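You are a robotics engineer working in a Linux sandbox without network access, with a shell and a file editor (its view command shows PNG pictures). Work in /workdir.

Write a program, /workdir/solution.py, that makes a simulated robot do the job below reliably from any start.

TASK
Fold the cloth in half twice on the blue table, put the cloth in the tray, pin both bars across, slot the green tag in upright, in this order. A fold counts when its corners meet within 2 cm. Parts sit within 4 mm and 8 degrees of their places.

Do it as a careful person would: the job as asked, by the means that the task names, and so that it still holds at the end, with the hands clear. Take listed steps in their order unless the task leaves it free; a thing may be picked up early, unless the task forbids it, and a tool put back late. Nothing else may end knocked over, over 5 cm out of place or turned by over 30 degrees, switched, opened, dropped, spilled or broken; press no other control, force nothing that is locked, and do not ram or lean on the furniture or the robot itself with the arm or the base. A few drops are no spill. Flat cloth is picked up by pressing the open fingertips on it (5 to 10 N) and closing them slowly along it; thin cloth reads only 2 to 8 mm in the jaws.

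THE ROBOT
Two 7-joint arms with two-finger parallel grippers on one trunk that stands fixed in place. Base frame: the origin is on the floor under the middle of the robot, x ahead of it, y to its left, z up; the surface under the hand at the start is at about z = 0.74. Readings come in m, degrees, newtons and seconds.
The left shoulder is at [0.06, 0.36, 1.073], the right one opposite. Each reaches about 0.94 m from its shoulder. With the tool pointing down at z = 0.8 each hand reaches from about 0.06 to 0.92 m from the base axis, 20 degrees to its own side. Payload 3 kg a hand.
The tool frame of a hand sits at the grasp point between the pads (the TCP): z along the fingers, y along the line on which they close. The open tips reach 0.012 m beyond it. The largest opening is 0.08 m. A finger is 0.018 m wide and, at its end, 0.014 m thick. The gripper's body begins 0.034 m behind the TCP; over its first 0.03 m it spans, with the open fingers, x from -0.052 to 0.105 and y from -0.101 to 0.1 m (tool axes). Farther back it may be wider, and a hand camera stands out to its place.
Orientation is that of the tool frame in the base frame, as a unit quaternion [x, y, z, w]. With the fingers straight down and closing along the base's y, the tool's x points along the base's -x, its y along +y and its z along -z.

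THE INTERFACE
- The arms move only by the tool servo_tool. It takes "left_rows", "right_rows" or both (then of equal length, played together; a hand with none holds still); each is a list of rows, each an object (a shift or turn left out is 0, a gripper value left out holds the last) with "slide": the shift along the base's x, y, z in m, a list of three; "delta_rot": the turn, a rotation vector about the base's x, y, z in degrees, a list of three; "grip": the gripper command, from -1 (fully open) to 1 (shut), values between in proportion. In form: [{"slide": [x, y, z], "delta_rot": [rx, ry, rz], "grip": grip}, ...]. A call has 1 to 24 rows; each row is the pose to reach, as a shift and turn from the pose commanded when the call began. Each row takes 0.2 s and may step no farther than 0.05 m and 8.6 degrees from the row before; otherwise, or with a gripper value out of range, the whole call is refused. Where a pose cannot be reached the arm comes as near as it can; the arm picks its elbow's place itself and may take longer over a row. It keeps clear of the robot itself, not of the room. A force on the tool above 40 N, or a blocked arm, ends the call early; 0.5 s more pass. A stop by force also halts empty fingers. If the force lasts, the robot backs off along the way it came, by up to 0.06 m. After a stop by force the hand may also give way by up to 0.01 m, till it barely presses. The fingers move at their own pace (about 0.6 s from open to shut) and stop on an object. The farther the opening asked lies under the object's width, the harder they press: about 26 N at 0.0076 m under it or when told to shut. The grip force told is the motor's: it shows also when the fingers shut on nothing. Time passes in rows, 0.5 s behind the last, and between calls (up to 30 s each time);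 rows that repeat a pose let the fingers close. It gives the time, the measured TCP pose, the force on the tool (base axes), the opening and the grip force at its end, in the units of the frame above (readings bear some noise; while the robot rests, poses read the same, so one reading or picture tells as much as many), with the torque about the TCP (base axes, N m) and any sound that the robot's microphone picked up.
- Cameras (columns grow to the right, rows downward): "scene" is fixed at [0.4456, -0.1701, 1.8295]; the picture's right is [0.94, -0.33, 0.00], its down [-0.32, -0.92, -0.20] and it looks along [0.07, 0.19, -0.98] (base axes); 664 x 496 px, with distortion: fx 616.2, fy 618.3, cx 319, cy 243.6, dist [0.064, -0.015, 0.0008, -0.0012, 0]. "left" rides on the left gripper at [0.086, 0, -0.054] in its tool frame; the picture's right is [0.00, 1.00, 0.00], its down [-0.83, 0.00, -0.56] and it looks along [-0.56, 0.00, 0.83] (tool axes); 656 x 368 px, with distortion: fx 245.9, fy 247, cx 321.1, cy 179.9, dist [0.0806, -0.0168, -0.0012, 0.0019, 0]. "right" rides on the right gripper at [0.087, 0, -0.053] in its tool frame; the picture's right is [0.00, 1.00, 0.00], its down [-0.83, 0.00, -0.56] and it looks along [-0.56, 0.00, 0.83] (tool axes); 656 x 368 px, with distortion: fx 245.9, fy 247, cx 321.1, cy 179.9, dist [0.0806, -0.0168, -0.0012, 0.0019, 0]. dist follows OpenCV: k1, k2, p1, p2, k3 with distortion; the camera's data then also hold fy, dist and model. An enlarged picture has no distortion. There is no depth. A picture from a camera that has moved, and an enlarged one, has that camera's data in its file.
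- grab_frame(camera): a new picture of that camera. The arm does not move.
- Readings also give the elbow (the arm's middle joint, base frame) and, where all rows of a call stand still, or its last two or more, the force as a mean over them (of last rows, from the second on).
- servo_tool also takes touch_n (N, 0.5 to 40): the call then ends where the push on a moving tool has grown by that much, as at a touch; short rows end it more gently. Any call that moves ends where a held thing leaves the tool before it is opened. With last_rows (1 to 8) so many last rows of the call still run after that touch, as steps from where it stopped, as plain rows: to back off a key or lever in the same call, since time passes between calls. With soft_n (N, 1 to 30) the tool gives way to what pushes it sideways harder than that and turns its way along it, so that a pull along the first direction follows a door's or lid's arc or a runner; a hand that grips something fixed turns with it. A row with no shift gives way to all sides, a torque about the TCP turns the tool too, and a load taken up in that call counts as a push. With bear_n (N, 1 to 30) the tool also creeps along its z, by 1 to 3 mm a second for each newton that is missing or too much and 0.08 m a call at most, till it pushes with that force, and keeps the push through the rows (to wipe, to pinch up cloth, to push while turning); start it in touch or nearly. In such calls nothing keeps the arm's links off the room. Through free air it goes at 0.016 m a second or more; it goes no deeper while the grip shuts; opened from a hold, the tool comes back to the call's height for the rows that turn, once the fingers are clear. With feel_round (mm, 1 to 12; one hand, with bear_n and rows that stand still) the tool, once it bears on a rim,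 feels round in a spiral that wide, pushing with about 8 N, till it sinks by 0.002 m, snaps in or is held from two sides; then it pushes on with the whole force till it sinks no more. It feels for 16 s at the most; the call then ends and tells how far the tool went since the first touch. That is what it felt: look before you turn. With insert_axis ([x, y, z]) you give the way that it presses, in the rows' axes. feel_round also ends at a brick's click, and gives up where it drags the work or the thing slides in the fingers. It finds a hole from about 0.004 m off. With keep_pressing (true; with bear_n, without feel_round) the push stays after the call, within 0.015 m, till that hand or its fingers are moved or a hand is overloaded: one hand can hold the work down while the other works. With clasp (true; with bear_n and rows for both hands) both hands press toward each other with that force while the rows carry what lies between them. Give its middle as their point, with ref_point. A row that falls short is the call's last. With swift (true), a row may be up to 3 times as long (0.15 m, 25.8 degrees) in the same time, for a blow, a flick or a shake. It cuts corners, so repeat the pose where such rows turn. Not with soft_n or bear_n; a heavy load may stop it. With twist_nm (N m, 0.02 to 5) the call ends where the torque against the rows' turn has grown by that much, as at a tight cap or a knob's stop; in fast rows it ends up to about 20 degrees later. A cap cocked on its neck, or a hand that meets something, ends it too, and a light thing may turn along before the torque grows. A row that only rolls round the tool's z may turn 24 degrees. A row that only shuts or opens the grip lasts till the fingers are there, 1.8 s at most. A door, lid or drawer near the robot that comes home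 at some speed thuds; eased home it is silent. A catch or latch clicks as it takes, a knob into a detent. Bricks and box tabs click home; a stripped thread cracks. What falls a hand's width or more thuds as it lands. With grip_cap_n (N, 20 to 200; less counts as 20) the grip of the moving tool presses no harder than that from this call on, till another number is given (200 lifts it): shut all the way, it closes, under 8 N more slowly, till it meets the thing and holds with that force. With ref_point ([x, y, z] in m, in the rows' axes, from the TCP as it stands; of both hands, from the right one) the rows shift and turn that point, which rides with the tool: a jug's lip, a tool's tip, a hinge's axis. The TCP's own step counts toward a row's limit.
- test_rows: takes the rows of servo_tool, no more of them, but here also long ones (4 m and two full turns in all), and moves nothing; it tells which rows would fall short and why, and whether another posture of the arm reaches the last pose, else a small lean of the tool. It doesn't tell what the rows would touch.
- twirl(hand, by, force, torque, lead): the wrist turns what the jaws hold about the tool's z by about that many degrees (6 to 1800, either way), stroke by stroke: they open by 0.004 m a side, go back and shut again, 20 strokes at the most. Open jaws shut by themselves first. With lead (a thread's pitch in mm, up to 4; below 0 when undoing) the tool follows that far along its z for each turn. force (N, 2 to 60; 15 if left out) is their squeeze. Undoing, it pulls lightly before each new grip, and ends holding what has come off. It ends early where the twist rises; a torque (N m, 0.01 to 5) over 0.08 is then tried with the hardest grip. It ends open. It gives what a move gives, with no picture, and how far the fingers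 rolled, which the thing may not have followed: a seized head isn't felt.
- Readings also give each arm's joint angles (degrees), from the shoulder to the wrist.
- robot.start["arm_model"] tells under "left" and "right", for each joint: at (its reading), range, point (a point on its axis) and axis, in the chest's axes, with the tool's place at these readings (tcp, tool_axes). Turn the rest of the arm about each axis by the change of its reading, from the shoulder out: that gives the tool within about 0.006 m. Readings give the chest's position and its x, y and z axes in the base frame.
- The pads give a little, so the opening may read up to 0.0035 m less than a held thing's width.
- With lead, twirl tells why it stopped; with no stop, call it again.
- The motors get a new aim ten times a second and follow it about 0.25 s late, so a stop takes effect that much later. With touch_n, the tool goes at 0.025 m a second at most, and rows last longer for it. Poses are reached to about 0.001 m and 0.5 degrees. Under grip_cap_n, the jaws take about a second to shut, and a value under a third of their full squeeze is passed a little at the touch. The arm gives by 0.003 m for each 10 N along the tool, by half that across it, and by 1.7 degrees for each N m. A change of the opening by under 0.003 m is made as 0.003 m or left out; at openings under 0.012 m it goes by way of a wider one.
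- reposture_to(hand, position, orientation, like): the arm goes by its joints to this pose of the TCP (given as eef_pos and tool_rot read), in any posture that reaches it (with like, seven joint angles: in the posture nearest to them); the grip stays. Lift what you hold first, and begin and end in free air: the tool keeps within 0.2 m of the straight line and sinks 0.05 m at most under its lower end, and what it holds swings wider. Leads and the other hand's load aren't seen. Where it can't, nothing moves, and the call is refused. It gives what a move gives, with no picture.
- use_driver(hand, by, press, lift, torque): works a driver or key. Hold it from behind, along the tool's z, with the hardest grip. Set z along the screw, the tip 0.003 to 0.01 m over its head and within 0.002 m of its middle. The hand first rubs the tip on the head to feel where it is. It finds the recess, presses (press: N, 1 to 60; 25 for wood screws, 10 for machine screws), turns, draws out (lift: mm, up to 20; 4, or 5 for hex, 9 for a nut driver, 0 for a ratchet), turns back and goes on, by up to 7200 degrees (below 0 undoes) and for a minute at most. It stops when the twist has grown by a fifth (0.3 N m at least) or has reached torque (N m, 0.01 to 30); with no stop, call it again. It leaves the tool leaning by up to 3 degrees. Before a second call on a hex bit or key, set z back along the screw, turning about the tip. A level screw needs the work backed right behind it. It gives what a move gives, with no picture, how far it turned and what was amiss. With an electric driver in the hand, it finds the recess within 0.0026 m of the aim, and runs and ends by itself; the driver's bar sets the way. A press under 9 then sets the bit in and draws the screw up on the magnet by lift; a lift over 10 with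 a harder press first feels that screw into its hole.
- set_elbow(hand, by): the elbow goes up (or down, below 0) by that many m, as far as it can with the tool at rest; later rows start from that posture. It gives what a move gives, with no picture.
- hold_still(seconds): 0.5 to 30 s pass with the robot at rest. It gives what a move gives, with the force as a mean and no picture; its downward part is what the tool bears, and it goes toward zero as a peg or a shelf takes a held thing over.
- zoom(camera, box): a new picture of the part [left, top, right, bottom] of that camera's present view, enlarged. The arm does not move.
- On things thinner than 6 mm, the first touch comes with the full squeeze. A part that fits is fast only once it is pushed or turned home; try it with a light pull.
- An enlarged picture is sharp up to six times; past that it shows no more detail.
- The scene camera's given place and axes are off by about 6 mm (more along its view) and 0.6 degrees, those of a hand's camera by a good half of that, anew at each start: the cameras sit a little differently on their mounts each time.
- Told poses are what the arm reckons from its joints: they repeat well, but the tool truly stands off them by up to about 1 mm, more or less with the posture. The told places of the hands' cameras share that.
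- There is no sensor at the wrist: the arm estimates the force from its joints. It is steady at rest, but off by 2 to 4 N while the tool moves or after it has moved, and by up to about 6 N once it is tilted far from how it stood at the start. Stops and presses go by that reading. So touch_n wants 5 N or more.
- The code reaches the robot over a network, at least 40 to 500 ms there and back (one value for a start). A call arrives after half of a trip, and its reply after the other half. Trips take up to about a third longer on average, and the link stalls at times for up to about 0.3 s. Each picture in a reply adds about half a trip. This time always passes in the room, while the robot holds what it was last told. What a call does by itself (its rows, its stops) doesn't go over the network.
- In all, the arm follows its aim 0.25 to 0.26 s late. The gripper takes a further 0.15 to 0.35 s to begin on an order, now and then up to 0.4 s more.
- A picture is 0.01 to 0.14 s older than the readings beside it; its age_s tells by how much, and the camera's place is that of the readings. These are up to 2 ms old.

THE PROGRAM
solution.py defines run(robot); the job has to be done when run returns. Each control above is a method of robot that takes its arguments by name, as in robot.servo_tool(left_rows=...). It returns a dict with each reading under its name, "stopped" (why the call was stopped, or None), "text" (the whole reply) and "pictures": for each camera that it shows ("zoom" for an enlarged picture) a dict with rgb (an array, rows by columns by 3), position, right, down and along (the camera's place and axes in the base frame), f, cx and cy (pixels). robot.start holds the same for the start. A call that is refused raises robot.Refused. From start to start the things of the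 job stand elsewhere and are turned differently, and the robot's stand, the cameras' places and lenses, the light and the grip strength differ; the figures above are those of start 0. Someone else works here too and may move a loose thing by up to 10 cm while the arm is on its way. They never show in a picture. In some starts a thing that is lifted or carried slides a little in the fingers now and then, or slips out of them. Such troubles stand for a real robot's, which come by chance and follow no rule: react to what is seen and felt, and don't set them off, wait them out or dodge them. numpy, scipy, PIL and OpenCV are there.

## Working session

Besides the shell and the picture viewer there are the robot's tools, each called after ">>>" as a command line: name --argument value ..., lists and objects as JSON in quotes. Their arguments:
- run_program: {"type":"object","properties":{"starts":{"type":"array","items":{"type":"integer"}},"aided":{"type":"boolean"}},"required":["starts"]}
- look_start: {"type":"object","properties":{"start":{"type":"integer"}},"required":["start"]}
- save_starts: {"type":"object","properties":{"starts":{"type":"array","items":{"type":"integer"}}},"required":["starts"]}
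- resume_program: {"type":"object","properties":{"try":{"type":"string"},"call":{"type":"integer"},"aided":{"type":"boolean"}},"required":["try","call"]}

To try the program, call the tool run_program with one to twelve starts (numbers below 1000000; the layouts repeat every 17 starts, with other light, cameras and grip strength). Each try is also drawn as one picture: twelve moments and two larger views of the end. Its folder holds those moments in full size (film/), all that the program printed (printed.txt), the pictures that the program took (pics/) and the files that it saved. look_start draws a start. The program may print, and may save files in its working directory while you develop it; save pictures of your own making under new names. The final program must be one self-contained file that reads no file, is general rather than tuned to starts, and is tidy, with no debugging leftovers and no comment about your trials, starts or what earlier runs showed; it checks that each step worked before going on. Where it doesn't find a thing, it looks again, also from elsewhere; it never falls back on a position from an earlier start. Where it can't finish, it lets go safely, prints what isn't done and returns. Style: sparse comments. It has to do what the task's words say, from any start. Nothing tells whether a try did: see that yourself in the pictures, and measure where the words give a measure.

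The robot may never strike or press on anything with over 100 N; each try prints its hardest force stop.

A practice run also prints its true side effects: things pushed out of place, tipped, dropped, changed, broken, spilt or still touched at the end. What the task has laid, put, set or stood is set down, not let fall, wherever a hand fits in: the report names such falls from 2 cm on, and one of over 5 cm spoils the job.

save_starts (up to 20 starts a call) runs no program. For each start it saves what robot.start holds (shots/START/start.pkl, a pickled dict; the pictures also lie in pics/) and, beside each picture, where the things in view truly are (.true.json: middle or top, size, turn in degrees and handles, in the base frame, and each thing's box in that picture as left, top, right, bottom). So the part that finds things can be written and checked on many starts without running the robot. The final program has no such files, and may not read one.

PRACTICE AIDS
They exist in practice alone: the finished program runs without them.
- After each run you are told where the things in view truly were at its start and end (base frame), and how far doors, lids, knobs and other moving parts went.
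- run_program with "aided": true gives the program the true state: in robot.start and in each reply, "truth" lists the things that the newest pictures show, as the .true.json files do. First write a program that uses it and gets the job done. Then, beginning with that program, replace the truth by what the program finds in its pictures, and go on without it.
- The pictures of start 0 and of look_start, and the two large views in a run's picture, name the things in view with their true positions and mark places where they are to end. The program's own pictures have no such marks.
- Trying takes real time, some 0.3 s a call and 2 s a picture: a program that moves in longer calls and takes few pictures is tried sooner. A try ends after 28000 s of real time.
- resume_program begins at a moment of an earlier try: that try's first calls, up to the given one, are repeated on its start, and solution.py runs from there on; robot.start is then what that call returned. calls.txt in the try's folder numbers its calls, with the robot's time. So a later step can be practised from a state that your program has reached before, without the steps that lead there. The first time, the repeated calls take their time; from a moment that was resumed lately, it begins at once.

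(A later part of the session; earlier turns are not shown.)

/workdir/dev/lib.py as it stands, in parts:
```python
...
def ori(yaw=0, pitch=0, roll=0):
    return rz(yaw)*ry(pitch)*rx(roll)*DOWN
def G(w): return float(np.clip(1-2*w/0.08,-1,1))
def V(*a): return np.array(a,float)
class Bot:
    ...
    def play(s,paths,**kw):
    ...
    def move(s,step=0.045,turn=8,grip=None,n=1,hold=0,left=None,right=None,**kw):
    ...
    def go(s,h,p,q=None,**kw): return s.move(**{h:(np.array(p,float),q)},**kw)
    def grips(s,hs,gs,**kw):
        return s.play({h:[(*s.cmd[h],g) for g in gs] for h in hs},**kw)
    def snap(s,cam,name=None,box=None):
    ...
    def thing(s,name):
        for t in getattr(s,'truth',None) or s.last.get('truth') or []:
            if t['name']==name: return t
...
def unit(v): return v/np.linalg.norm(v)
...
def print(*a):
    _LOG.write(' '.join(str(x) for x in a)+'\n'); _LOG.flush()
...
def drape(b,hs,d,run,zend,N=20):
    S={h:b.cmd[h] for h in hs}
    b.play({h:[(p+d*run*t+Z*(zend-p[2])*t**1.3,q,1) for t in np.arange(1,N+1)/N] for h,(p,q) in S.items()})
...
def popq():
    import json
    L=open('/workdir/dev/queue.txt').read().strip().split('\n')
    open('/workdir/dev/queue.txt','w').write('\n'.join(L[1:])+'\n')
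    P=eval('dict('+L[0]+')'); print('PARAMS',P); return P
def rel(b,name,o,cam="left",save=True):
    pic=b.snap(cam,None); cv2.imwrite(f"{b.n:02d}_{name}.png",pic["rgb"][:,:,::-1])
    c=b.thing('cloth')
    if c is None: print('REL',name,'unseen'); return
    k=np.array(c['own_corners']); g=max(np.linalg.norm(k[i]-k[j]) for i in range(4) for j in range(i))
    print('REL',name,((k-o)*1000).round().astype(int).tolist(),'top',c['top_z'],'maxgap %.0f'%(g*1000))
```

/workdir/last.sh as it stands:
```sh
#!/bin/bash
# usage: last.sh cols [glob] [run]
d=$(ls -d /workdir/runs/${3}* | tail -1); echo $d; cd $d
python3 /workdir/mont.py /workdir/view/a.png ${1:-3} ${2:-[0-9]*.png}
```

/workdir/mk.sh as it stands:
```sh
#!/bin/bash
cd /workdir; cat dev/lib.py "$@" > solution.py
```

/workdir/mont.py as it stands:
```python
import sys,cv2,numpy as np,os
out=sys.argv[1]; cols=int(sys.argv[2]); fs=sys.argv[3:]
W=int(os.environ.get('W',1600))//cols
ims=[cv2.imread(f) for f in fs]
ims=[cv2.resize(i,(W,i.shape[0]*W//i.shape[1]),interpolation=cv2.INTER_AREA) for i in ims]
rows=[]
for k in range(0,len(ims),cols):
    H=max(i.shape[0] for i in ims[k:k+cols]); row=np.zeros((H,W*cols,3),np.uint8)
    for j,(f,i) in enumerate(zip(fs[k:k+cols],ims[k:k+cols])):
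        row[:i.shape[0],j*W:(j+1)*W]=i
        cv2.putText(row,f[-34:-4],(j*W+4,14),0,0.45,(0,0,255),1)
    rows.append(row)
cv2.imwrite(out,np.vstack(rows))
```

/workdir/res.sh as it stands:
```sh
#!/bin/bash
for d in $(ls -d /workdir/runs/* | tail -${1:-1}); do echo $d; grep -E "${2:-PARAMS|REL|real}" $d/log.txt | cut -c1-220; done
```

View /workdir/view/a.png

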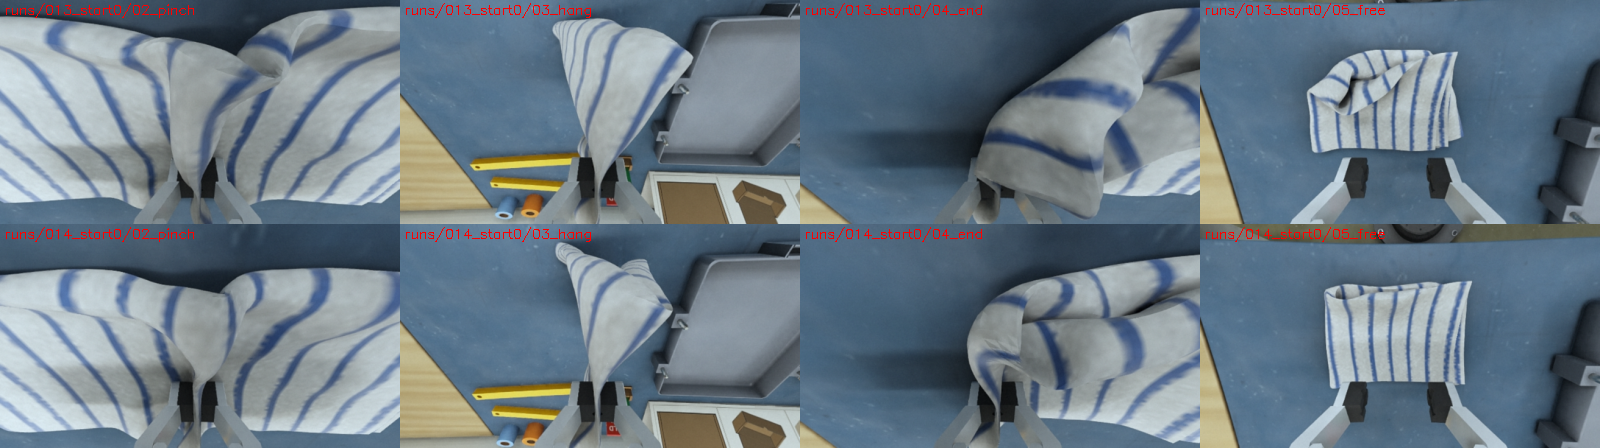

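```bash
cd /workdir && ls dev; cat dev/e2.py dev/e3.py; for r in 005 006 007; do ls runs/${r}*; done; tail -30 runs/006_start0/printed.txt | cut -c1-200
```

```text
e1.py
e2.py
e3.py
e4.py
e5.py
e6.py
lib.py
queue.txt
def run(robot):
    b=Bot(robot); t0=time.time()
    c=corners(b); w0=0.04; IN=0.007; OUT=0.010
    b.move(left=(V(0.5,0.10,1.02),ori(-90,-56)),right=(V(0.5,-0.10,0.99),ori(0)),grip=-1)
    b.snap('left','hand')
    b.move(right=(V(0.5,-0.10,0.99),ori(90)))
    b.snap('left','hand')
    b.move(right=(V(0.5,-0.10,0.99),ori(-45)))
    b.snap('left','hand')
    b.move(left=(V(0.45,0.15,1.0),ori()),right=(V(0.45,-0.25,0.99),ori(0)))
    H={'left':('nl','fl',1),'right':('nr','fr',-1)}
    ey=unit(c['nl']-c['nr']); ex=V(ey[1],-ey[0],0); yaw=np.degrees(np.arctan2(ex[1],ex[0]))
    T0,T1=0,0
    P={h:c[a]+ex*IN-s*ey*(w0/2+OUT) for h,(a,f,s) in H.items()}
    b.move(**{h:(P[h]+Z*0.08,ori(yaw,T0)) for h in H},grip=G(w0))
    b.move(**{h:(P[h]+Z*0.022,ori(yaw,T0)) for h in H},step=0.02)
    for h in H: b.go(h,b.cmd[h][0]-V(0,0,0.015),step=0.002,touch_n=5)
    n=8
    b.play({h:[(b.cmd[h][0],b.cmd[h][1],G(w0))]*3+[(b.cmd[h][0]-H[h][2]*ey*w0/2*min(1,(i+1)/n),b.cmd[h][1],G(w0*max(0,1-(i+1)/n))) for i in range(n+4)] for h in H},bear_n=5)
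    for h in H: b.snap(h,'pinch')
    S={h:b.cmd[h][0] for h in H}
    E={h:c[f]-ex*0.012-s*ey*(w0+OUT)+Z*0.035 for h,(a,f,s) in H.items()}
    N=20; paths={}
    for h in H:
        r=np.linalg.norm((E[h]-S[h])[:2])/2
        paths[h]=[(S[h]+(E[h]-S[h])*(1-np.cos(np.pi*t))/2+Z*0.8*r*np.sin(np.pi*t),ori(yaw,T0+(T1-T0)*t),1) for t in np.arange(1,N+1)/N]
    b.play({h:p[:10] for h,p in paths.items()})
    for h in H: b.snap(h,'mid')
    b.play({h:p[10:] for h,p in paths.items()})
    for h in H: b.snap(h,'end')
    b.play({h:[(b.cmd[h][0]+H[h][2]*ey*w0/2*min(1,(i+1)/4),b.cmd[h][1],G(w0*min(1,(i+1)/4))) for i in range(6)] for h in H})
    for h in H: b.snap(h,'open')
    b.move(**{h:(b.cmd[h][0]+Z*0.06,None) for h in H},step=0.02)
    b.move(left=(V(0.45,0.5,1.0),ori()),right=(V(0.45,-0.55,1.0),ori()))
    b.scene('scene',[0.53,-0.13,0.74],0.22)
    print('real',time.time()-t0)
def hold(b,h):
    b.last=b.r.hold_still(seconds=0.5); print('   hold',b.state(h))
def run(robot):
    b=Bot(robot); t0=time.time(); h='right'
    b.move(left=(V(0.45,0.4,1.0),ori()),right=(V(0.62,-0.323,0.80),ori(90)),grip=G(0.04))
    b.go(h,V(0.62,-0.326,0.76))
    b.go(h,b.cmd[h][0]-V(0,0,0.015),step=0.002,touch_n=5); hold(b,h)
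    for i in range(6):
        r=b.go(h,b.cmd[h][0]-V(0,0,0.0005),hold=1); hold(b,h)
        if r['stopped']: break
    b.go(h,b.cmd[h][0]+Z*0.03)
    for k,(w0,dz,mode) in enumerate([(0.04,0.001,0),(0.03,0.001,0),(0.04,0,5),(0.03,0,5),(0.024,0.001,0),(0.04,0.0,0)]):
        b.snap('right','x'); c=corners(b)
        p=c['nr']+(c['nl']-c['nr'])*(0.12+0.1*k)+V(0.012,0,0.025)
        print('TEST',w0,dz,mode)
        b.go(h,p+Z*0.02,ori(),grip=G(w0),hold=2); b.go(h,p)
        b.go(h,b.cmd[h][0]-V(0,0,0.018),step=0.002,touch_n=5)
        if dz: b.go(h,b.cmd[h][0]-Z*dz,hold=1)
        n=8
        kw=dict(bear_n=mode) if mode else {}
        b.grips([h],[G(w0*max(0,1-(i+1)/n)) for i in range(n+3)],**kw)
        b.snap(h,'pinch')
        b.grips([h],[G(w0*min(1,(i+1)/4)) for i in range(6)])
        b.go(h,b.cmd[h][0]+Z*0.03)
    print('real',time.time()-t0)
01_touch.pkl
01_touch.png
02_touch.pkl
02_touch.png
03_pinch.pkl
03_pinch.png
04_pinch.pkl
04_pinch.png
05_mid.pkl
05_mid.png
06_mid.pkl
06_mid.png
07_end.pkl
07_end.png
08_end.pkl
08_end.png
09_open.pkl
09_open.png
10_open.pkl
10_open.png
11_up.pkl
11_up.png
12_up.pkl
12_up.png
13_scene.pkl
13_scene.png
calls.txt
film
film.png
pics
printed.txt
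solution.py
01_x.pkl
01_x.png
02_pinch.pkl
02_pinch.png
03_x.pkl
03_x.png
04_pinch.pkl
04_pinch.png
05_x.pkl
05_x.png
06_pinch.pkl
06_pinch.png
07_x.pkl
07_x.png
08_pinch.pkl
08_pinch.png
09_x.pkl
09_x.png
10_pinch.pkl
10_pinch.png
11_x.pkl
11_x.png
12_pinch.pkl
12_pinch.png
calls.txt
film
film.png
log.txt
pics
printed.txt
solution.py
01_hand.pkl
01_hand.png
02_hand.pkl
02_hand.png
03_hand.pkl
03_hand.png
04_pinch.pkl
04_pinch.png
05_pinch.pkl
05_pinch.png
06_mid.pkl
06_mid.png
07_mid.pkl
07_mid.png
08_end.pkl
08_end.png
09_end.pkl
09_end.png
10_open.pkl
10_open.png
11_open.pkl
11_open.png
12_scene.pkl
12_scene.png
calls.txt
film
film.png
log.txt
pics
printed.txt
solution.py
```

```bash
cd /workdir && cat dev/e1.py | head -30; python3 mont.py view/a.png 4 runs/005*/0[3579]*.png runs/007*/0[468]*.png runs/007*/12*.png runs/005*/1[13]*.png runs/007*/1[01]*.png; grep -E "cloth" runs/007_start0/log.txt | cut -c1-200
```

```text
def run(robot):
    b=Bot(robot); t0=time.time(); h='right'
    b.move(left=(V(0.47,-0.06,0.83),ori(-90,-28)), right=(V(0.43,-0.24,0.78),ori(0)),grip=G(0.04))
    b.grips(['left'],[-1]*3)
    b.go(h,b.cmd[h][0]-V(0,0,0.03),step=0.004,touch_n=5)
    for i in range(3):
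        b.grips([h],[G(0.04)]*3,bear_n=7)
    robot.hold_still(seconds=0.5)
    b.go(h,b.cmd[h][0]+V(0,0,0.005))
    b.go(h,b.cmd[h][0]-V(0,0,0.03),step=0.002,touch_n=5)
    for i in range(4):
        b.go(h,b.cmd[h][0]-V(0,0,0.0007),hold=2)
    for w in (0.035,0.03,0.02,0.01,0):
        b.grips([h],[G(w)]*3)
        b.snap('right','b')
    b.go('right',b.cmd['right'][0]+V(0.01,0,0.06),step=0.02)
    b.snap('left','c'); b.snap('right','c')
    b.go('right',b.cmd['right'][0]+V(-0.01,0,-0.055),step=0.02)
    b.grips(['right'],[G(0.04)]*4)
    b.go('right',b.cmd['right'][0]+V(0,0,0.05),step=0.02)
    b.snap('left','d'); b.snap('right','d')
    print('real',time.time()-t0)
hand cloth [[0.395, 0.058, 0.741], [0.396, -0.302, 0.742], [0.656, -0.311, 0.741], [0.655, 0.049, 0.741]] top 0.743 open 1.0 ctr [0.53, -0.129, 0.741]
hand cloth [[0.395, 0.058, 0.741], [0.396, -0.302, 0.742], [0.656, -0.311, 0.741], [0.655, 0.049, 0.741]] top 0.743 open 1.0 ctr [0.53, -0.129, 0.741]
hand cloth [[0.395, 0.058, 0.741], [0.396, -0.302, 0.742], [0.656, -0.311, 0.741], [0.655, 0.049, 0.741]] top 0.743 open 1.0 ctr [0.53, -0.129, 0.741]
pinch cloth [[0.397, 0.02, 0.74], [0.395, -0.265, 0.741], [0.645, -0.313, 0.741], [0.651, 0.047, 0.741]] top 0.755 open 0.96 ctr [0.527, -0.129, 0.741]
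pinch cloth [[0.396, 0.02, 0.74], [0.395, -0.265, 0.741], [0.645, -0.313, 0.741], [0.651, 0.047, 0.741]] top 0.755 open 0.96 ctr [0.527, -0.129, 0.741]
mid cloth [[0.514, 0.01, 0.831], [0.517, -0.264, 0.834], [0.653, -0.314, 0.741], [0.652, 0.046, 0.741]] top 0.861 open 0.55 ctr [0.574, -0.132, 0.778]
mid cloth [[0.514, 0.01, 0.831], [0.517, -0.264, 0.834], [0.653, -0.314, 0.741], [0.652, 0.046, 0.741]] top 0.861 open 0.55 ctr [0.574, -0.132, 0.778]
end cloth [[0.634, 0.003, 0.745], [0.638, -0.269, 0.748], [0.653, -0.313, 0.741], [0.65, 0.046, 0.741]] top 0.775 open 0.43 ctr [0.639, -0.135, 0.746]
end cloth [[0.634, 0.003, 0.744], [0.638, -0.269, 0.749], [0.653, -0.313, 0.741], [0.65, 0.046, 0.741]] top 0.776 open 0.43 ctr [0.639, -0.135, 0.746]
open cloth [[0.631, 0.031, 0.744], [0.63, -0.288, 0.744], [0.653, -0.314, 0.741], [0.65, 0.046, 0.741]] top 0.768 open 0.44 ctr [0.639, -0.135, 0.745]
open cloth [[0.631, 0.031, 0.744], [0.63, -0.288, 0.744], [0.653, -0.314, 0.741], [0.65, 0.046, 0.741]] top 0.768 open 0.44 ctr [0.639, -0.135, 0.745]
scene cloth [[0.631, 0.031, 0.744], [0.63, -0.288, 0.744], [0.653, -0.314, 0.741], [0.65, 0.046, 0.741]] top 0.768 open 0.44 ctr [0.639, -0.135, 0.745]
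```

View /workdir/view/a.png

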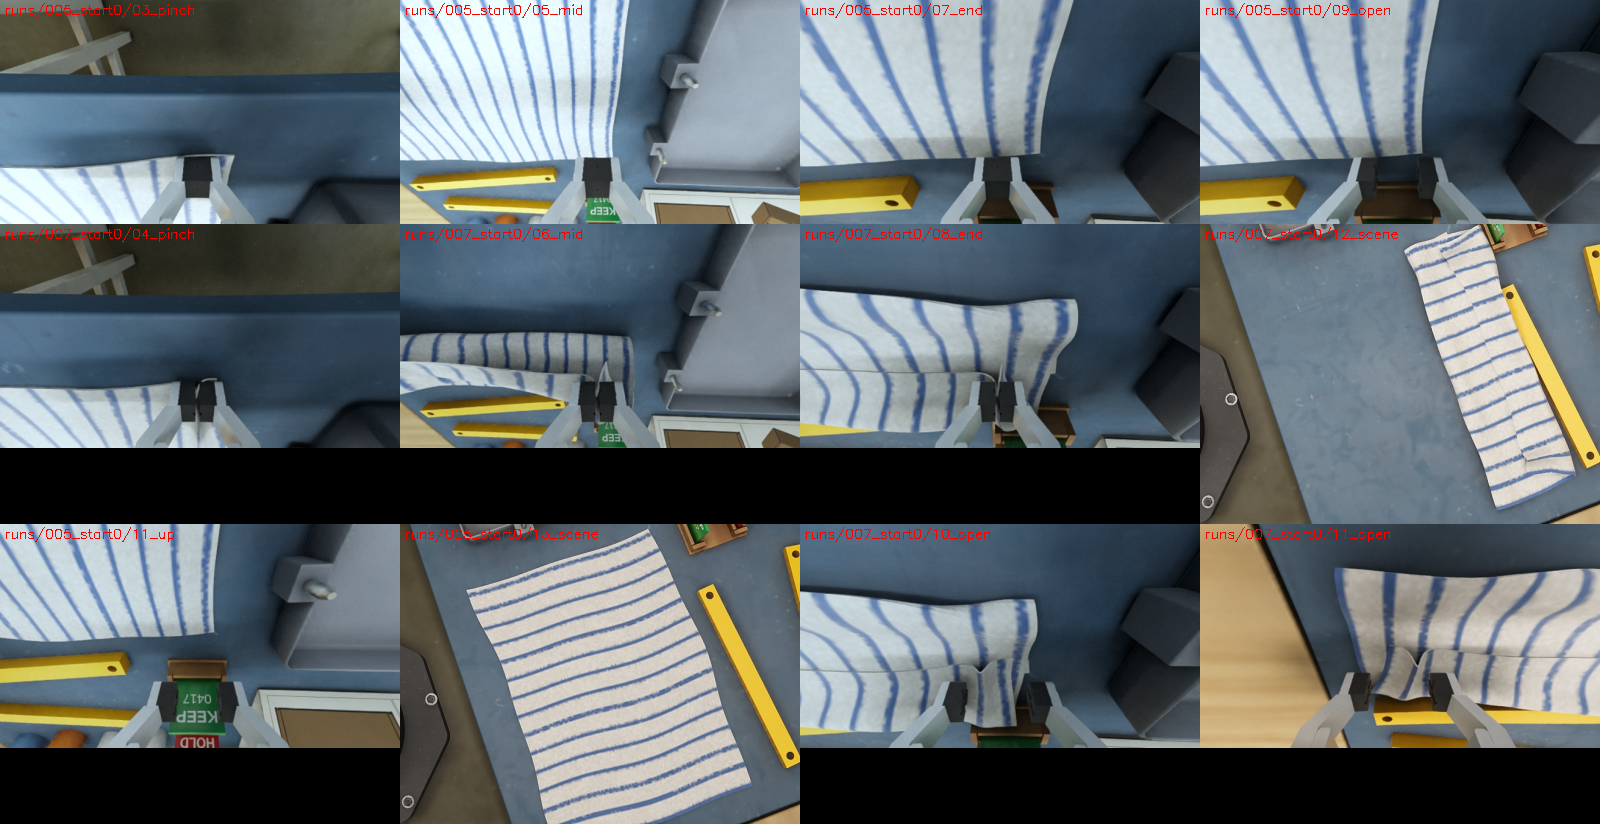

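```bash
cd /workdir && cat > dev/e7.py <<'EOF'
def run(robot):
    b=Bot(robot); t0=time.time(); P=popq(); g=P.get
    b.snap('scene')
    c=np.array(b.thing('cloth')['own_corners']); c[:,2]=0.74
    l=c[[0,3]].mean(0); r=c[[1,2]].mean(0)
    ey=unit(l-r); ex=V(ey[1],-ey[0],0); yaw=np.degrees(np.arctan2(ex[1],ex[0]))
    h='right'; w0=g('w0',0.06); n=10; across=g('across',0)
    e=g('e',0.015 if across else w0/2+0.018)
    p=r-ex*g('inset',0.06)+ey*e; q=ori(yaw-90*across)
    b.move(right=(p+Z*0.08,q),left=(V(0.5,0.15,0.95),ori(-90,-10)),grip=G(w0)); b.go(h,p+Z*0.026,step=0.02)
    b.go(h,b.cmd[h][0]-V(0,0,0.018),step=0.002,touch_n=5)
    b.grips([h],[G(w0)]*3+[G(w0*max(0,1-(i+1)/n)) for i in range(n+2)],bear_n=g('F',8),grip_cap_n=40)
    rel(b,'pinch',p,h)
    p0=b.cmd[h][0]; L=0.36-e-(0 if across else w0/2-0.012)
    N=16; o=p0+ey*0.08; o[2]=0.74
    b.play({h:[(p0+ey*0.14*t+Z*(L+0.0)*t,q,1) for t in np.arange(1,N+1)/N]})
    b.go(h,o+Z*(L+0.012)-ey*0.03,step=0.015,hold=4)
    rel(b,'hang',o,h); rel(b,'hang',o)
    p0=b.cmd[h][0]; a=g('a',0.19); N=16
    b.play({h:[(p0+ey*(a+0.03)*t-Z*(a+0.01)*t**1.25,q,1) for t in np.arange(1,N+1)/N]})
    rel(b,'half',o,h)
    k=np.array(b.thing('cloth')['own_corners']); l=k[[0,3]].mean(0); l[2]=0.74
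    p0=b.cmd[h][0]; p1=l-ex*g('inset',0.06)+ey*e+Z*g('zend',0.02); N=16
    b.play({h:[(p0+(p1-p0)*V(t,t,t**2),q,1) for t in np.arange(1,N+1)/N]})
    rel(b,'end',o,h)
    if g('press'):
        b.go(h,b.cmd[h][0]-V(0,0,0.01),step=0.002,touch_n=5)
    b.grips([h],[G(w0*(i+1)/6) for i in range(6)])
    rel(b,'open',o,h)
    b.go(h,b.cmd[h][0]+Z*0.06,step=0.02)
    b.go(h,o+ey*0.09+V(0.03,0,0.12),ori(yaw,20))
    rel(b,'free',o,h)
    print('real',time.time()-t0)
EOF
./mk.sh dev/e7.py; cat > dev/queue.txt <<'EOF'
across=0
across=1,press=1
EOF
```

```text
(no output)
```

>>> resume_program --try "008_start0" --call 17 --aided true

```text
start 0: the program ran to its end; ended at 88 s after 19 calls; force stops 0; side effects: none; picture: runs/015_start0/film.png
truly, at the start (base frame, m): cloth middle [0.53, -0.129, 0.741], its own corners [[0.395, 0.058, 0.741], [0.396, -0.302, 0.742], [0.656, -0.311, 0.741], [0.655, 0.049, 0.741]], 100% lying open; blue table top [0.649, 0.315, 0.74], turned -90.0 degrees; tray top [0.545, 0.215, 0.744], turned -90.0 degrees; keeper bar middle [0.703, -0.179, 0.748], turned -86.0 degrees; keeper bar middle [0.805, -0.166, 0.748], turned -99.0 degrees; green tag middle [0.705, 0.03, 0.78], turned -90.0 degrees; tray middle [0.539, 0.215, 0.767], turned -90.0 degrees; leaflet middle [0.843, 0.325, 0.873], turned -90.0 degrees; swatch pad middle [0.6, 0.415, 0.752], turned -180.0 degrees; binding roll middle [0.46, 0.415, 0.756], turned 90.0 degrees; red tag middle [0.765, 0.03, 0.78], turned -90.0 degrees; brown mailer right inner wall middle [0.52, 0.514, 0.741], turned to 0.0 degrees (shut 90.0, open 0.0); brown mailer right wall top middle [0.52, 0.545, 0.741], turned to 0.0 degrees (shut 90.0, open 0.0); brown mailer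 right back ear middle [0.612, 0.582, 0.741], turned to 0.0 degrees (shut 90.0, open 0.0); brown mailer right outer wall middle [0.52, 0.578, 0.741], turned to 0.0 degrees (shut 90.0, open 0.0)
truly, at the end (base frame, m): cloth middle [0.431, -0.13, 0.749], its own corners [[0.475, -0.168, 0.741], [0.318, -0.103, 0.732], [0.494, -0.117, 0.752], [0.496, -0.234, 0.742]], 29% lying open; tray top [0.545, 0.215, 0.744], turned -90.0 degrees; keeper bar middle [0.703, -0.179, 0.748], turned -86.0 degrees; keeper bar middle [0.805, -0.166, 0.748], turned -99.0 degrees; green tag middle [0.705, 0.03, 0.78], turned -90.0 degrees; tray middle [0.539, 0.215, 0.767], turned -90.0 degrees; red tag middle [0.765, 0.03, 0.78], turned -90.0 degrees; binding roll middle [0.46, 0.415, 0.756], turned 90.0 degrees; swatch pad middle [0.6, 0.415, 0.752], turned -180.0 degrees; leaflet middle [0.843, 0.325, 0.873], turned -90.0 degrees; label roll middle [0.89, -0.055, 0.76], turned 90.0 degrees; label roll middle [0.898, -0.13, 0.76], turned 90.0 degrees; label roll middle [0.89, -0.205, 0.76], turned 90.0 degrees
truly, parts that move: brown mailer right inner wall turns from 90 (shut) to 0 (open) degrees: 0 at the start, 0 to 0 on the way, 0 at the end; brown mailer right wall top turns from 90 (shut) to 0 (open) degrees: 0 at the start, 0 to 0 on the way, 0 at the end; brown mailer right back ear turns from 90 (shut) to 0 (open) degrees: 0 at the start, 0 to 0 on the way, 0 at the end; brown mailer right outer wall turns from 90 (shut) to 0 (open) degrees: 0 at the start, 0 to 0 on the way, 0 at the end; brown mailer right front ear turns from 90 (shut) to 0 (open) degrees: -0 at the start, -0 to -0 on the way, -0 at the end; brown mailer front wall turns from 90 (shut) to 0 (open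) degrees: 0 at the start, 0 to 0 on the way, 0 at the end
```

>>> resume_program --try "008_start0" --call 17 --aided true

```text
start 0: the program ran to its end; ended at 88 s after 20 calls; force stops 0; side effects: none; picture: runs/016_start0/film.png
truly, at the start (base frame, m): cloth middle [0.53, -0.129, 0.741], its own corners [[0.395, 0.058, 0.741], [0.396, -0.302, 0.742], [0.656, -0.311, 0.741], [0.655, 0.049, 0.741]], 100% lying open; blue table top [0.649, 0.315, 0.74], turned -90.0 degrees; tray top [0.545, 0.215, 0.744], turned -90.0 degrees; keeper bar middle [0.703, -0.179, 0.748], turned -86.0 degrees; keeper bar middle [0.805, -0.166, 0.748], turned -99.0 degrees; green tag middle [0.705, 0.03, 0.78], turned -90.0 degrees; tray middle [0.539, 0.215, 0.767], turned -90.0 degrees; leaflet middle [0.843, 0.325, 0.873], turned -90.0 degrees; swatch pad middle [0.6, 0.415, 0.752], turned -180.0 degrees; binding roll middle [0.46, 0.415, 0.756], turned 90.0 degrees; red tag middle [0.765, 0.03, 0.78], turned -90.0 degrees; brown mailer right inner wall middle [0.52, 0.514, 0.741], turned to 0.0 degrees (shut 90.0, open 0.0); brown mailer right wall top middle [0.52, 0.545, 0.741], turned to 0.0 degrees (shut 90.0, open 0.0); brown mailer right back ear middle [0.612, 0.582, 0.741], turned to 0.0 degrees (shut 90.0, open 0.0); brown mailer right outer wall middle [0.52, 0.578, 0.741], turned to 0.0 degrees (shut 90.0, open 0.0)
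truly, at the end (base frame, m): cloth middle [0.467, -0.083, 0.753], its own corners [[0.5, -0.178, 0.741], [0.468, -0.147, 0.742], [0.484, -0.178, 0.741], [0.531, -0.153, 0.742]], 30% lying open; tray top [0.545, 0.215, 0.744], turned -90.0 degrees; keeper bar middle [0.703, -0.179, 0.748], turned -86.0 degrees; keeper bar middle [0.805, -0.166, 0.748], turned -99.0 degrees; green tag middle [0.705, 0.03, 0.78], turned -90.0 degrees; tray middle [0.539, 0.215, 0.767], turned -90.0 degrees; red tag middle [0.765, 0.03, 0.78], turned -90.0 degrees; binding roll middle [0.46, 0.415, 0.756], turned 90.0 degrees; swatch pad middle [0.6, 0.415, 0.752], turned -180.0 degrees; leaflet middle [0.843, 0.325, 0.873], turned -90.0 degrees; label roll middle [0.89, -0.055, 0.76], turned 90.0 degrees; label roll middle [0.898, -0.13, 0.76], turned 90.0 degrees; label roll middle [0.89, -0.205, 0.76], turned 90.0 degrees
truly, parts that move: brown mailer right inner wall turns from 90 (shut) to 0 (open) degrees: 0 at the start, 0 to 0 on the way, 0 at the end; brown mailer right wall top turns from 90 (shut) to 0 (open) degrees: 0 at the start, 0 to 0 on the way, 0 at the end; brown mailer right back ear turns from 90 (shut) to 0 (open) degrees: 0 at the start, 0 to 0 on the way, 0 at the end; brown mailer right outer wall turns from 90 (shut) to 0 (open) degrees: 0 at the start, 0 to 0 on the way, 0 at the end; brown mailer right front ear turns from 90 (shut) to 0 (open) degrees: -0 at the start, -0 to -0 on the way, -0 at the end; brown mailer front wall turns from 90 (shut) to 0 (open) degrees: 0 at the start, 0 to 0 on the way, 0 at the end
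```

```bash
cd /workdir && ./res.sh 2 'PARAMS|REL|real|stopped'; python3 mont.py view/a.png 4 runs/015*/[0-9]*.png runs/015*/film/08* runs/016*/[0-9]*.png
```

```text
/workdir/runs/015_start0
PARAMS {'across': 0}
t=51.4 r p=[ 0.4562 -0.2575  0.7544] c=[ 0.4562 -0.2575  0.7544] F=[-1.7 -1.2  1.4] w=0.0602 gf=0.0 stopped in row 9 (right hand): the force on the tool changed by as much as was asked; the 
REL pinch [[59, 296, 1], [55, -28, 1], [61, -35, 3], [59, 287, 3]] top 0.767 maxgap 331
REL hang [[32, 22, 1], [-46, -88, 142], [57, -23, 257], [46, -30, 3]] top 1.046 maxgap 261
REL hang [[32, 22, 1], [-40, -87, 141], [57, -23, 257], [46, -28, 3]] top 1.046 maxgap 261
REL half [[32, 21, 1], [-127, 117, 3], [51, 193, 53], [39, -36, 2]] top 0.847 maxgap 235
REL end [[22, 23, 1], [-137, 79, -8], [35, 68, 17], [43, -43, 1]] top 0.787 maxgap 218
REL open [[20, 10, 1], [-138, 76, -8], [38, 61, 12], [40, -56, 2]] top 0.775 maxgap 222
REL free [[19, 10, 1], [-138, 75, -8], [38, 61, 12], [40, -56, 2]] top 0.775 maxgap 221
real 95.09208083152771
/workdir/runs/016_start0
PARAMS {'across': 1, 'press': 1}
t=52.1 r p=[ 0.457  -0.2907  0.7544] c=[ 0.457  -0.2907  0.7544] F=[-1.3 -0.3  1.5] w=0.0602 gf=0.0 stopped in row 9 (right hand): the force on the tool changed by as much as was asked; the 
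REL pinch [[59, 338, 1], [31, -9, 1], [34, -18, 8], [62, 326, 2]] top 0.763 maxgap 357
REL hang [[36, -28, 31], [4, -38, 309], [9, -52, 314], [40, -28, 46]] top 1.1 maxgap 285
REL hang [[45, -27, 32], [4, -38, 309], [9, -52, 314], [48, -26, 47]] top 1.1 maxgap 285
REL half [[23, 34, 1], [-10, 179, 110], [3, 167, 114], [62, 53, 3]] top 0.899 maxgap 184
REL end [[25, 31, 1], [-1, 65, 1], [11, 45, 1], [66, 53, 2]] top 0.794 maxgap 68
t=80.5 r p=[ 0.4386 -0.153   0.7579] c=[ 0.4386 -0.153   0.7579] F=[-2.  -0.3  2.8] w=0.0042 gf=26.0 stopped in row 3 (right hand): the force on the tool changed by as much as was asked; the 
REL open [[42, 34, 1], [11, 65, 1], [30, 39, 1], [74, 58, 2]] top 0.792 maxgap 63
REL free [[43, 33, 1], [11, 64, 2], [27, 33, 1], [74, 58, 2]] top 0.792 maxgap 63
real 102.85638213157654
```

View /workdir/view/a.png

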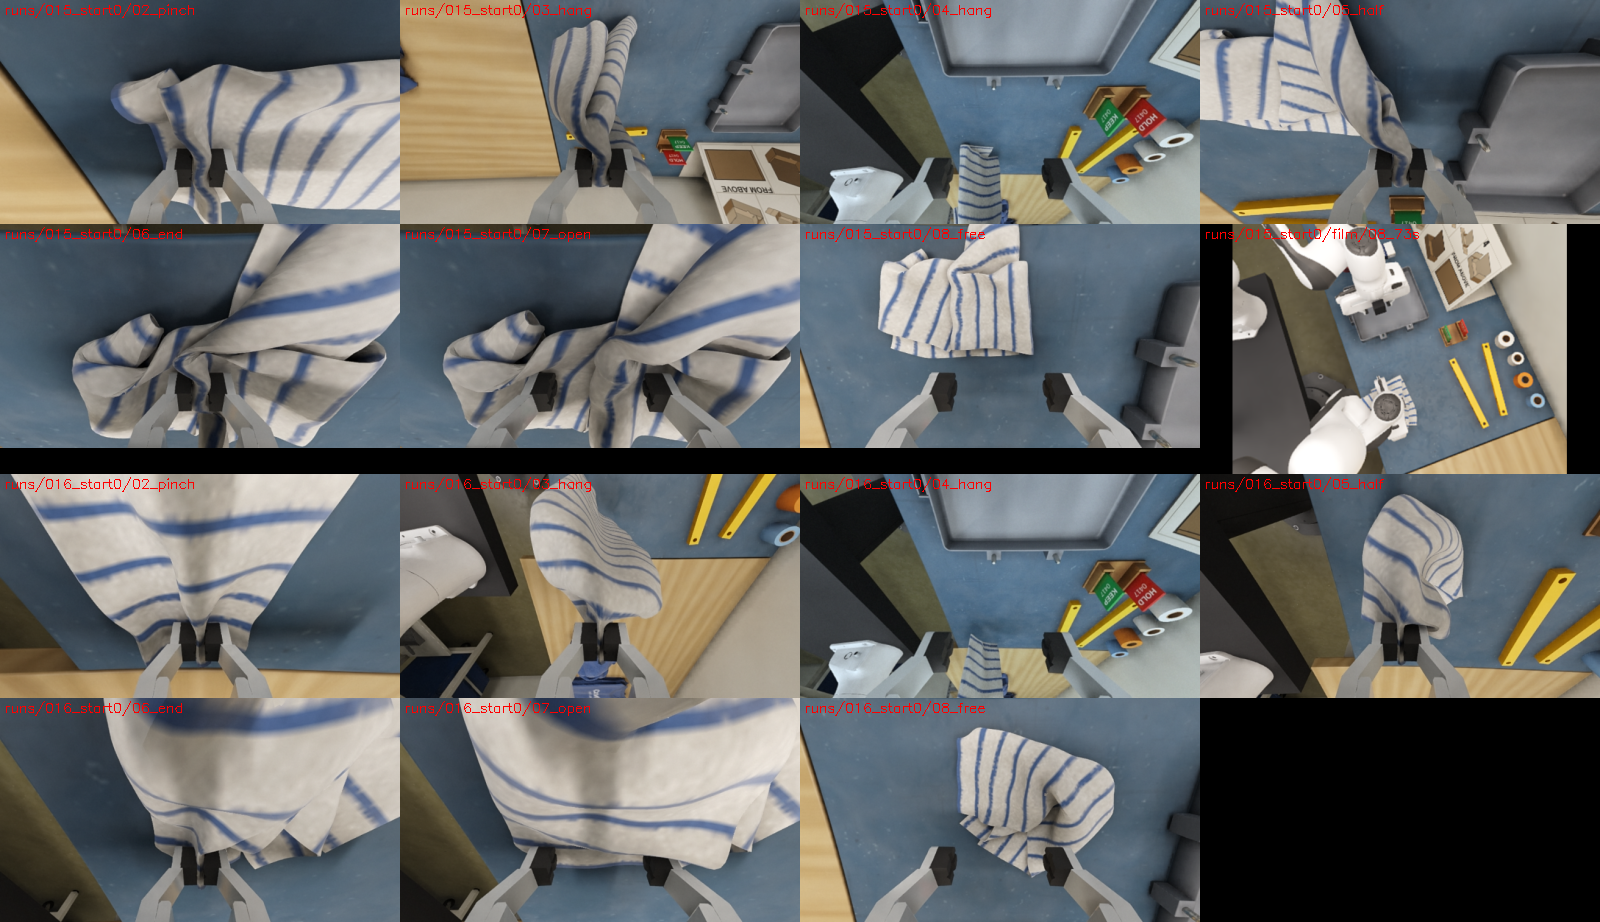

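```bash
cd /workdir && cat > dev/f.py <<'EOF'
def pinch2(b,T,w0,F,n=10):
    b.move(**{h:(p+Z*0.08,q) for h,(p,q) in T.items()},grip=G(w0))
    b.move(**{h:(p+Z*0.026,q) for h,(p,q) in T.items()},step=0.02)
    for h in T: b.go(h,b.cmd[h][0]-V(0,0,0.018),step=0.002,touch_n=5)
    b.play({h:[(b.cmd[h][0],b.cmd[h][1],G(w0))]*3+[(b.cmd[h][0],b.cmd[h][1],G(w0*max(0,1-(i+1)/n))) for i in range(n+2)] for h in T},bear_n=F,grip_cap_n=40)
H=('left','right')
def shift(b,d,hs=H,**kw): b.move(**{h:(b.cmd[h][0]+d,None) for h in hs},**kw)
def fold1(b,g):
    c=np.array(b.thing('cloth')['own_corners']); c[:,2]=0.74; m=c.mean(0)
    ey=unit(c[0]-c[1]+c[3]-c[2]); ex=V(ey[1],-ey[0],0); yaw=np.degrees(np.arctan2(ex[1],ex[0]))
    s=0.13-g('in1',0.03); th=g('th',0.008)
    b.move(left=(m+ex*s+ey*0.2+Z*0.2,ori(yaw)),right=(m-ex*s-ey*0.05+Z*0.2,ori(yaw)))
    b.go('left',m+ex*s+Z*0.2)
    pinch2(b,{'left':(m+ex*s-ey*s*th,ori(yaw)),'right':(m-ex*s+ey*s*th,ori(yaw))},0.04,5,8)
    rel(b,'pinch1',m)
    shift(b,Z*0.175,step=0.012); d=ey*g('d1',-1)
    shift(b,-d*0.08,step=0.015,hold=2)
    rel(b,'hang1',m)
    drape(b,H,d,0.19,0.76,22)
    rel(b,'end1',m)
    b.grips(H,[G(0.04)]*2)
    shift(b,Z*0.1,step=0.025)
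    b.go('left',b.cmd['left'][0]+ey*0.2+Z*0.05)
    b.move(left=(m+ey*0.15+Z*0.2,ori(yaw+90)),right=(m-ey*0.15+Z*0.2,ori(yaw-90)))
    rel(b,'free1',m)
def fold2(b,g):
    b.snap('left')
    c=np.array(b.thing('cloth')['own_corners']); c[:,2]=0.74
    n=c[:2].mean(0); f=c[2:].mean(0); ex=unit(f-n); ey=V(-ex[1],ex[0],0); yaw=np.degrees(np.arctan2(ex[1],ex[0]))
    m=(n+f)/2+ex*g('dx',0); t=g('tilt',10); d1=g('d1',-1); w0=g('w0',0.07)
    a,e=m+ey*d1*g('a',0.025),m+ey*d1*g('e',0.135)
    L,Rr=(a,e) if d1<0 else (e,a)
    pinch2(b,{'left':(L,ori(yaw+90,t)),'right':(Rr,ori(yaw-90,t))},w0,g('F',8))
    rel(b,'pinch2',m); rel(b,'pinch2',m,'right')
    shift(b,Z*g('lift',0.12),step=0.012); d=ex*g('d2',-1)
    shift(b,-d*0.04,step=0.015,hold=2)
    rel(b,'hang2',m); rel(b,'hang2',m,'right')
    drape(b,H,d,g('run',0.14),0.765,20)
    rel(b,'end2',m)
    b.grips(H,[G(0.04)]*2)
    shift(b,Z*0.08,step=0.025)
    b.move(left=(m+ey*(0.02+d1*0.08)+Z*0.15+d*0.04,ori(yaw+90,20)),right=(m-ey*0.3+Z*0.2,ori(yaw-90)))
    rel(b,'free2',m)
EOF
cat > dev/e8.py <<'EOF'
def run(robot):
    b=Bot(robot); t0=time.time(); P=popq(); g=P.get
    if not g('skip'): fold1(b,g)
    fold2(b,g)
    print('real',time.time()-t0)
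EOF
./mk.sh dev/f.py dev/e8.py; cat > dev/queue.txt <<'EOF'
tilt=-10
EOF
python3 -c "
exec(open('dev/lib.py').read().replace('_LOG=open(\'log.txt\',\'w\')','').replace('def print','def p_'))
print(ori(90,-10).as_matrix().T, ori(90,10).as_matrix().T)"
```

```text
[[-0.     -0.9848 -0.1736]
 [-1.      0.      0.    ]
 [ 0.      0.1736 -0.9848]] [[-0.     -0.9848  0.1736]
 [-1.      0.     -0.    ]
 [-0.     -0.1736 -0.9848]]
```

```bash
cd /workdir && sed -i "s/ori(yaw+90/ori(yaw@90/g; s/ori(yaw-90/ori(yaw+90/g; s/ori(yaw@90/ori(yaw-90/g" dev/f.py && grep -n "90" dev/f.py && ./mk.sh dev/f.py dev/e8.py
```

```text
24:    b.move(left=(m+ey*0.15+Z*0.2,ori(yaw-90)),right=(m-ey*0.15+Z*0.2,ori(yaw+90)))
33:    pinch2(b,{'left':(L,ori(yaw-90,t)),'right':(Rr,ori(yaw+90,t))},w0,g('F',8))
42:    b.move(left=(m+ey*(0.02+d1*0.08)+Z*0.15+d*0.04,ori(yaw-90,20)),right=(m-ey*0.3+Z*0.2,ori(yaw+90)))
```

>>> run_program --starts '[0]' --aided true

```text
start 0: the program ran to its end; ended at 71 s after 36 calls; force stops 0; side effects: none; picture: runs/017_start0/film.png
truly, at the start (base frame, m): cloth middle [0.53, -0.129, 0.741], its own corners [[0.395, 0.058, 0.741], [0.396, -0.302, 0.742], [0.656, -0.311, 0.741], [0.655, 0.049, 0.741]], 100% lying open; blue table top [0.649, 0.315, 0.74], turned -90.0 degrees; tray top [0.545, 0.215, 0.744], turned -90.0 degrees; keeper bar middle [0.703, -0.179, 0.748], turned -86.0 degrees; keeper bar middle [0.805, -0.166, 0.748], turned -99.0 degrees; green tag middle [0.705, 0.03, 0.78], turned -90.0 degrees; tray middle [0.539, 0.215, 0.767], turned -90.0 degrees; leaflet middle [0.843, 0.325, 0.873], turned -90.0 degrees; swatch pad middle [0.6, 0.415, 0.752], turned -180.0 degrees; binding roll middle [0.46, 0.415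, 0.756], turned 90.0 degrees; red tag middle [0.765, 0.03, 0.78], turned -90.0 degrees; brown mailer right inner wall middle [0.52, 0.514, 0.741], turned to 0.0 degrees (shut 90.0, open 0.0); brown mailer right wall top middle [0.52, 0.545, 0.741], turned to 0.0 degrees (shut 90.0, open 0.0); brown mailer right back ear middle [0.612, 0.582, 0.741], turned to 0.0 degrees (shut 90.0, open 0.0); brown mailer right outer wall middle [0.52, 0.578, 0.741], turned to 0.0 degrees (shut 90.0, open 0.0)
truly, at the end (base frame, m): cloth middle [0.534, -0.144, 0.742], its own corners [[0.389, -0.062, 0.742], [0.402, -0.068, 0.741], [0.662, -0.059, 0.741], [0.648, -0.047, 0.741]], 53% lying open; blue table top [0.649, 0.315, 0.74], turned -90.0 degrees; tray top [0.545, 0.215, 0.744], turned -90.0 degrees; keeper bar middle [0.703, -0.179, 0.748], turned -86.0 degrees; keeper bar middle [0.805, -0.166, 0.748], turned -99.0 degrees; green tag middle [0.705, 0.03, 0.78], turned -90.0 degrees; red tag middle [0.765, 0.03, 0.78], turned -90.0 degrees; tray middle [0.539, 0.215, 0.767], turned -90.0 degrees; label roll middle [0.898, -0.28, 0.76], turned 90.0 degrees; label roll middle [0.89, -0.205, 0.76], turned 90.0 degrees; label roll middle [0.89, -0.055, 0.76], turned 90.0 degrees; label roll middle [0.898, -0.13, 0.76], turned 90.0 degrees
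truly, parts that move: brown mailer right inner wall turns from 90 (shut) to 0 (open) degrees: 0 at the start, 0 to 0 on the way, 0 at the end; brown mailer right wall top turns from 90 (shut) to 0 (open) degrees: 0 at the start, 0 to 0 on the way, 0 at the end; brown mailer right back ear turns from 90 (shut) to 0 (open) degrees: 0 at the start, 0 to 0 on the way, 0 at the end; brown mailer right outer wall turns from 90 (shut) to 0 (open) degrees: 0 at the start, 0 to 0 on the way, 0 at the end
```

```bash
cd /workdir && ./res.sh 1 'PARAMS|REL|real|stopped|>>|gf=[1-9].*gf=[1-9]'; ./last.sh 4
```

```text
/workdir/runs/017_start0
PARAMS {'tilt': -10}
t=10.1 l p=[ 0.6263 -0.1275  0.7542] c=[ 0.6263 -0.1275  0.7542] F=[1.5 1.4 1. ] w=0.0401 gf=0.0 stopped in row 10 (left hand): the force on the tool changed by as much as was asked; the 
t=12.6 r p=[ 0.4255 -0.126   0.7533] c=[ 0.4255 -0.126   0.7533] F=[-1.1 -0.5 -0.7] w=0.0401 gf=0.1 stopped in row 9 (right hand): the force on the tool changed by as much as was asked; the 
t=16.4 l p=[ 0.6257 -0.128   0.754 ] c=[ 0.6257 -0.128   0.754 ] F=[-0.5  0.1  5.9] w=0.0021 gf=26.9 | r p=[ 0.4257 -0.1259  0.753 ] c=[ 0.4257 -0.1259  0.753 ] F=[-0.6 -2.   1.9] w=0.0023 gf=25.8 
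REL pinch1 [[-132, 165, 1], [-131, -156, 2], [129, -166, 1], [128, 158, 1]] top 0.761 maxgap 422
t=21.5 l p=[ 0.6253 -0.1272  0.9259] c=[ 0.6257 -0.128   0.929 ] F=[ 0.6 -0.4 -1.8] w=0.0021 gf=26.3 | r p=[ 0.4257 -0.1262  0.9253] c=[ 0.4257 -0.1259  0.928 ] F=[-0.9  1.6 -1.8] w=0.0023 gf=26.0 
t=23.9 l p=[ 0.6253 -0.0472  0.9254] c=[ 0.6255 -0.048   0.929 ] F=[-0.2 -0.3 -1. ] w=0.0021 gf=26.1 | r p=[ 0.4256 -0.0457  0.9257] c=[ 0.4255 -0.0459  0.928 ] F=[-1.1  0.1  0.1] w=0.0023 gf=25.5 
REL hang1 [[-137, 91, 7], [-127, 85, 10], [133, 68, 9], [120, 117, 13]] top 0.927 maxgap 271
t=30.7 l p=[ 0.6249 -0.2004  0.7978] c=[ 0.626 -0.238  0.76 ] F=[ 0.   0.1 -0.4] w=0.0021 gf=26.4 | r p=[ 0.4254 -0.2011  0.7965] c=[ 0.426  -0.2359  0.76  ] F=[-2.2  0.8  1.1] w=0.0023 gf=26.4 
   >> ['left hand out of reach, approached as far as the arm can: row 18 (row 18: the arm would meet the other arm; short by 0.004 m and 0.0 degrees)']
REL end1 [[-139, 70, 2], [-126, 63, 1], [134, 64, 1], [120, 77, 1]] top 0.8 maxgap 273
REL free1 [[-137, 64, 2], [-124, 58, 1], [136, 67, 1], [122, 79, 1]] top 0.755 maxgap 273
t=53.0 l p=[ 0.5262 -0.0504  0.7584] c=[ 0.5262 -0.0504  0.7584] F=[ 0.4 -0.7 -1.4] w=0.0 gf=18.7 | r p=[ 0.5304 -0.1558  0.7627] c=[ 0.5304 -0.1558  0.7627] F=[-1. -1. -1.] w=0.0 gf=20.3 
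REL pinch2 [[-136, -3, 2], [-123, -9, 1], [137, 0, 1], [123, 12, 1]] top 0.755 maxgap 273
REL pinch2 [[-136, -3, 2], [-123, -9, 1], [137, 0, 1], [123, 12, 1]] top 0.755 maxgap 273
t=56.4 l p=[ 0.5261 -0.0509  0.8779] c=[ 0.5262 -0.0504  0.8784] F=[-0.6  0.6  0. ] w=0.0 gf=18.6 | r p=[ 0.5306 -0.156   0.8829] c=[ 0.5304 -0.1558  0.8827] F=[-1.9 -0.1  0.8] w=0.0 gf=20.2 
t=58.2 l p=[ 0.5666 -0.0493  0.8783] c=[ 0.5662 -0.0486  0.8784] F=[ 0.2  0.9 -0.2] w=0.0 gf=18.3 | r p=[ 0.5709 -0.1543  0.8832] c=[ 0.5704 -0.154   0.8827] F=[-1.9  1.8  0.4] w=0.0 gf=20.6 
REL hang2 [[-136, -3, 2], [-123, -9, 1], [137, 0, 1], [123, 12, 1]] top 0.755 maxgap 273
REL hang2 [[-136, -3, 2], [-123, -9, 1], [137, 0, 1], [123, 12, 1]] top 0.755 maxgap 273
t=63.7 l p=[ 0.4262 -0.0552  0.7648] c=[ 0.4263 -0.055   0.765 ] F=[ 0.2  0.4 -0.3] w=0.0 gf=18.9 | r p=[ 0.4308 -0.1611  0.7652] c=[ 0.4305 -0.1604  0.765 ] F=[0.4 1.2 0.4] w=0.0 gf=20.1 
REL end2 [[-136, -3, 2], [-123, -9, 1], [137, 0, 1], [123, 12, 1]] top 0.755 maxgap 273
   >> ['left hand out of reach, approached as far as the arm can: row 6 (row 6: the arm would meet the other arm; short by 0.013 m and 4.0 degrees)']
REL free2 [[-136, -3, 2], [-123, -9, 1], [137, 0, 1], [123, 12, 1]] top 0.755 maxgap 273
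real 95.38783931732178
/workdir/runs/017_start0
```

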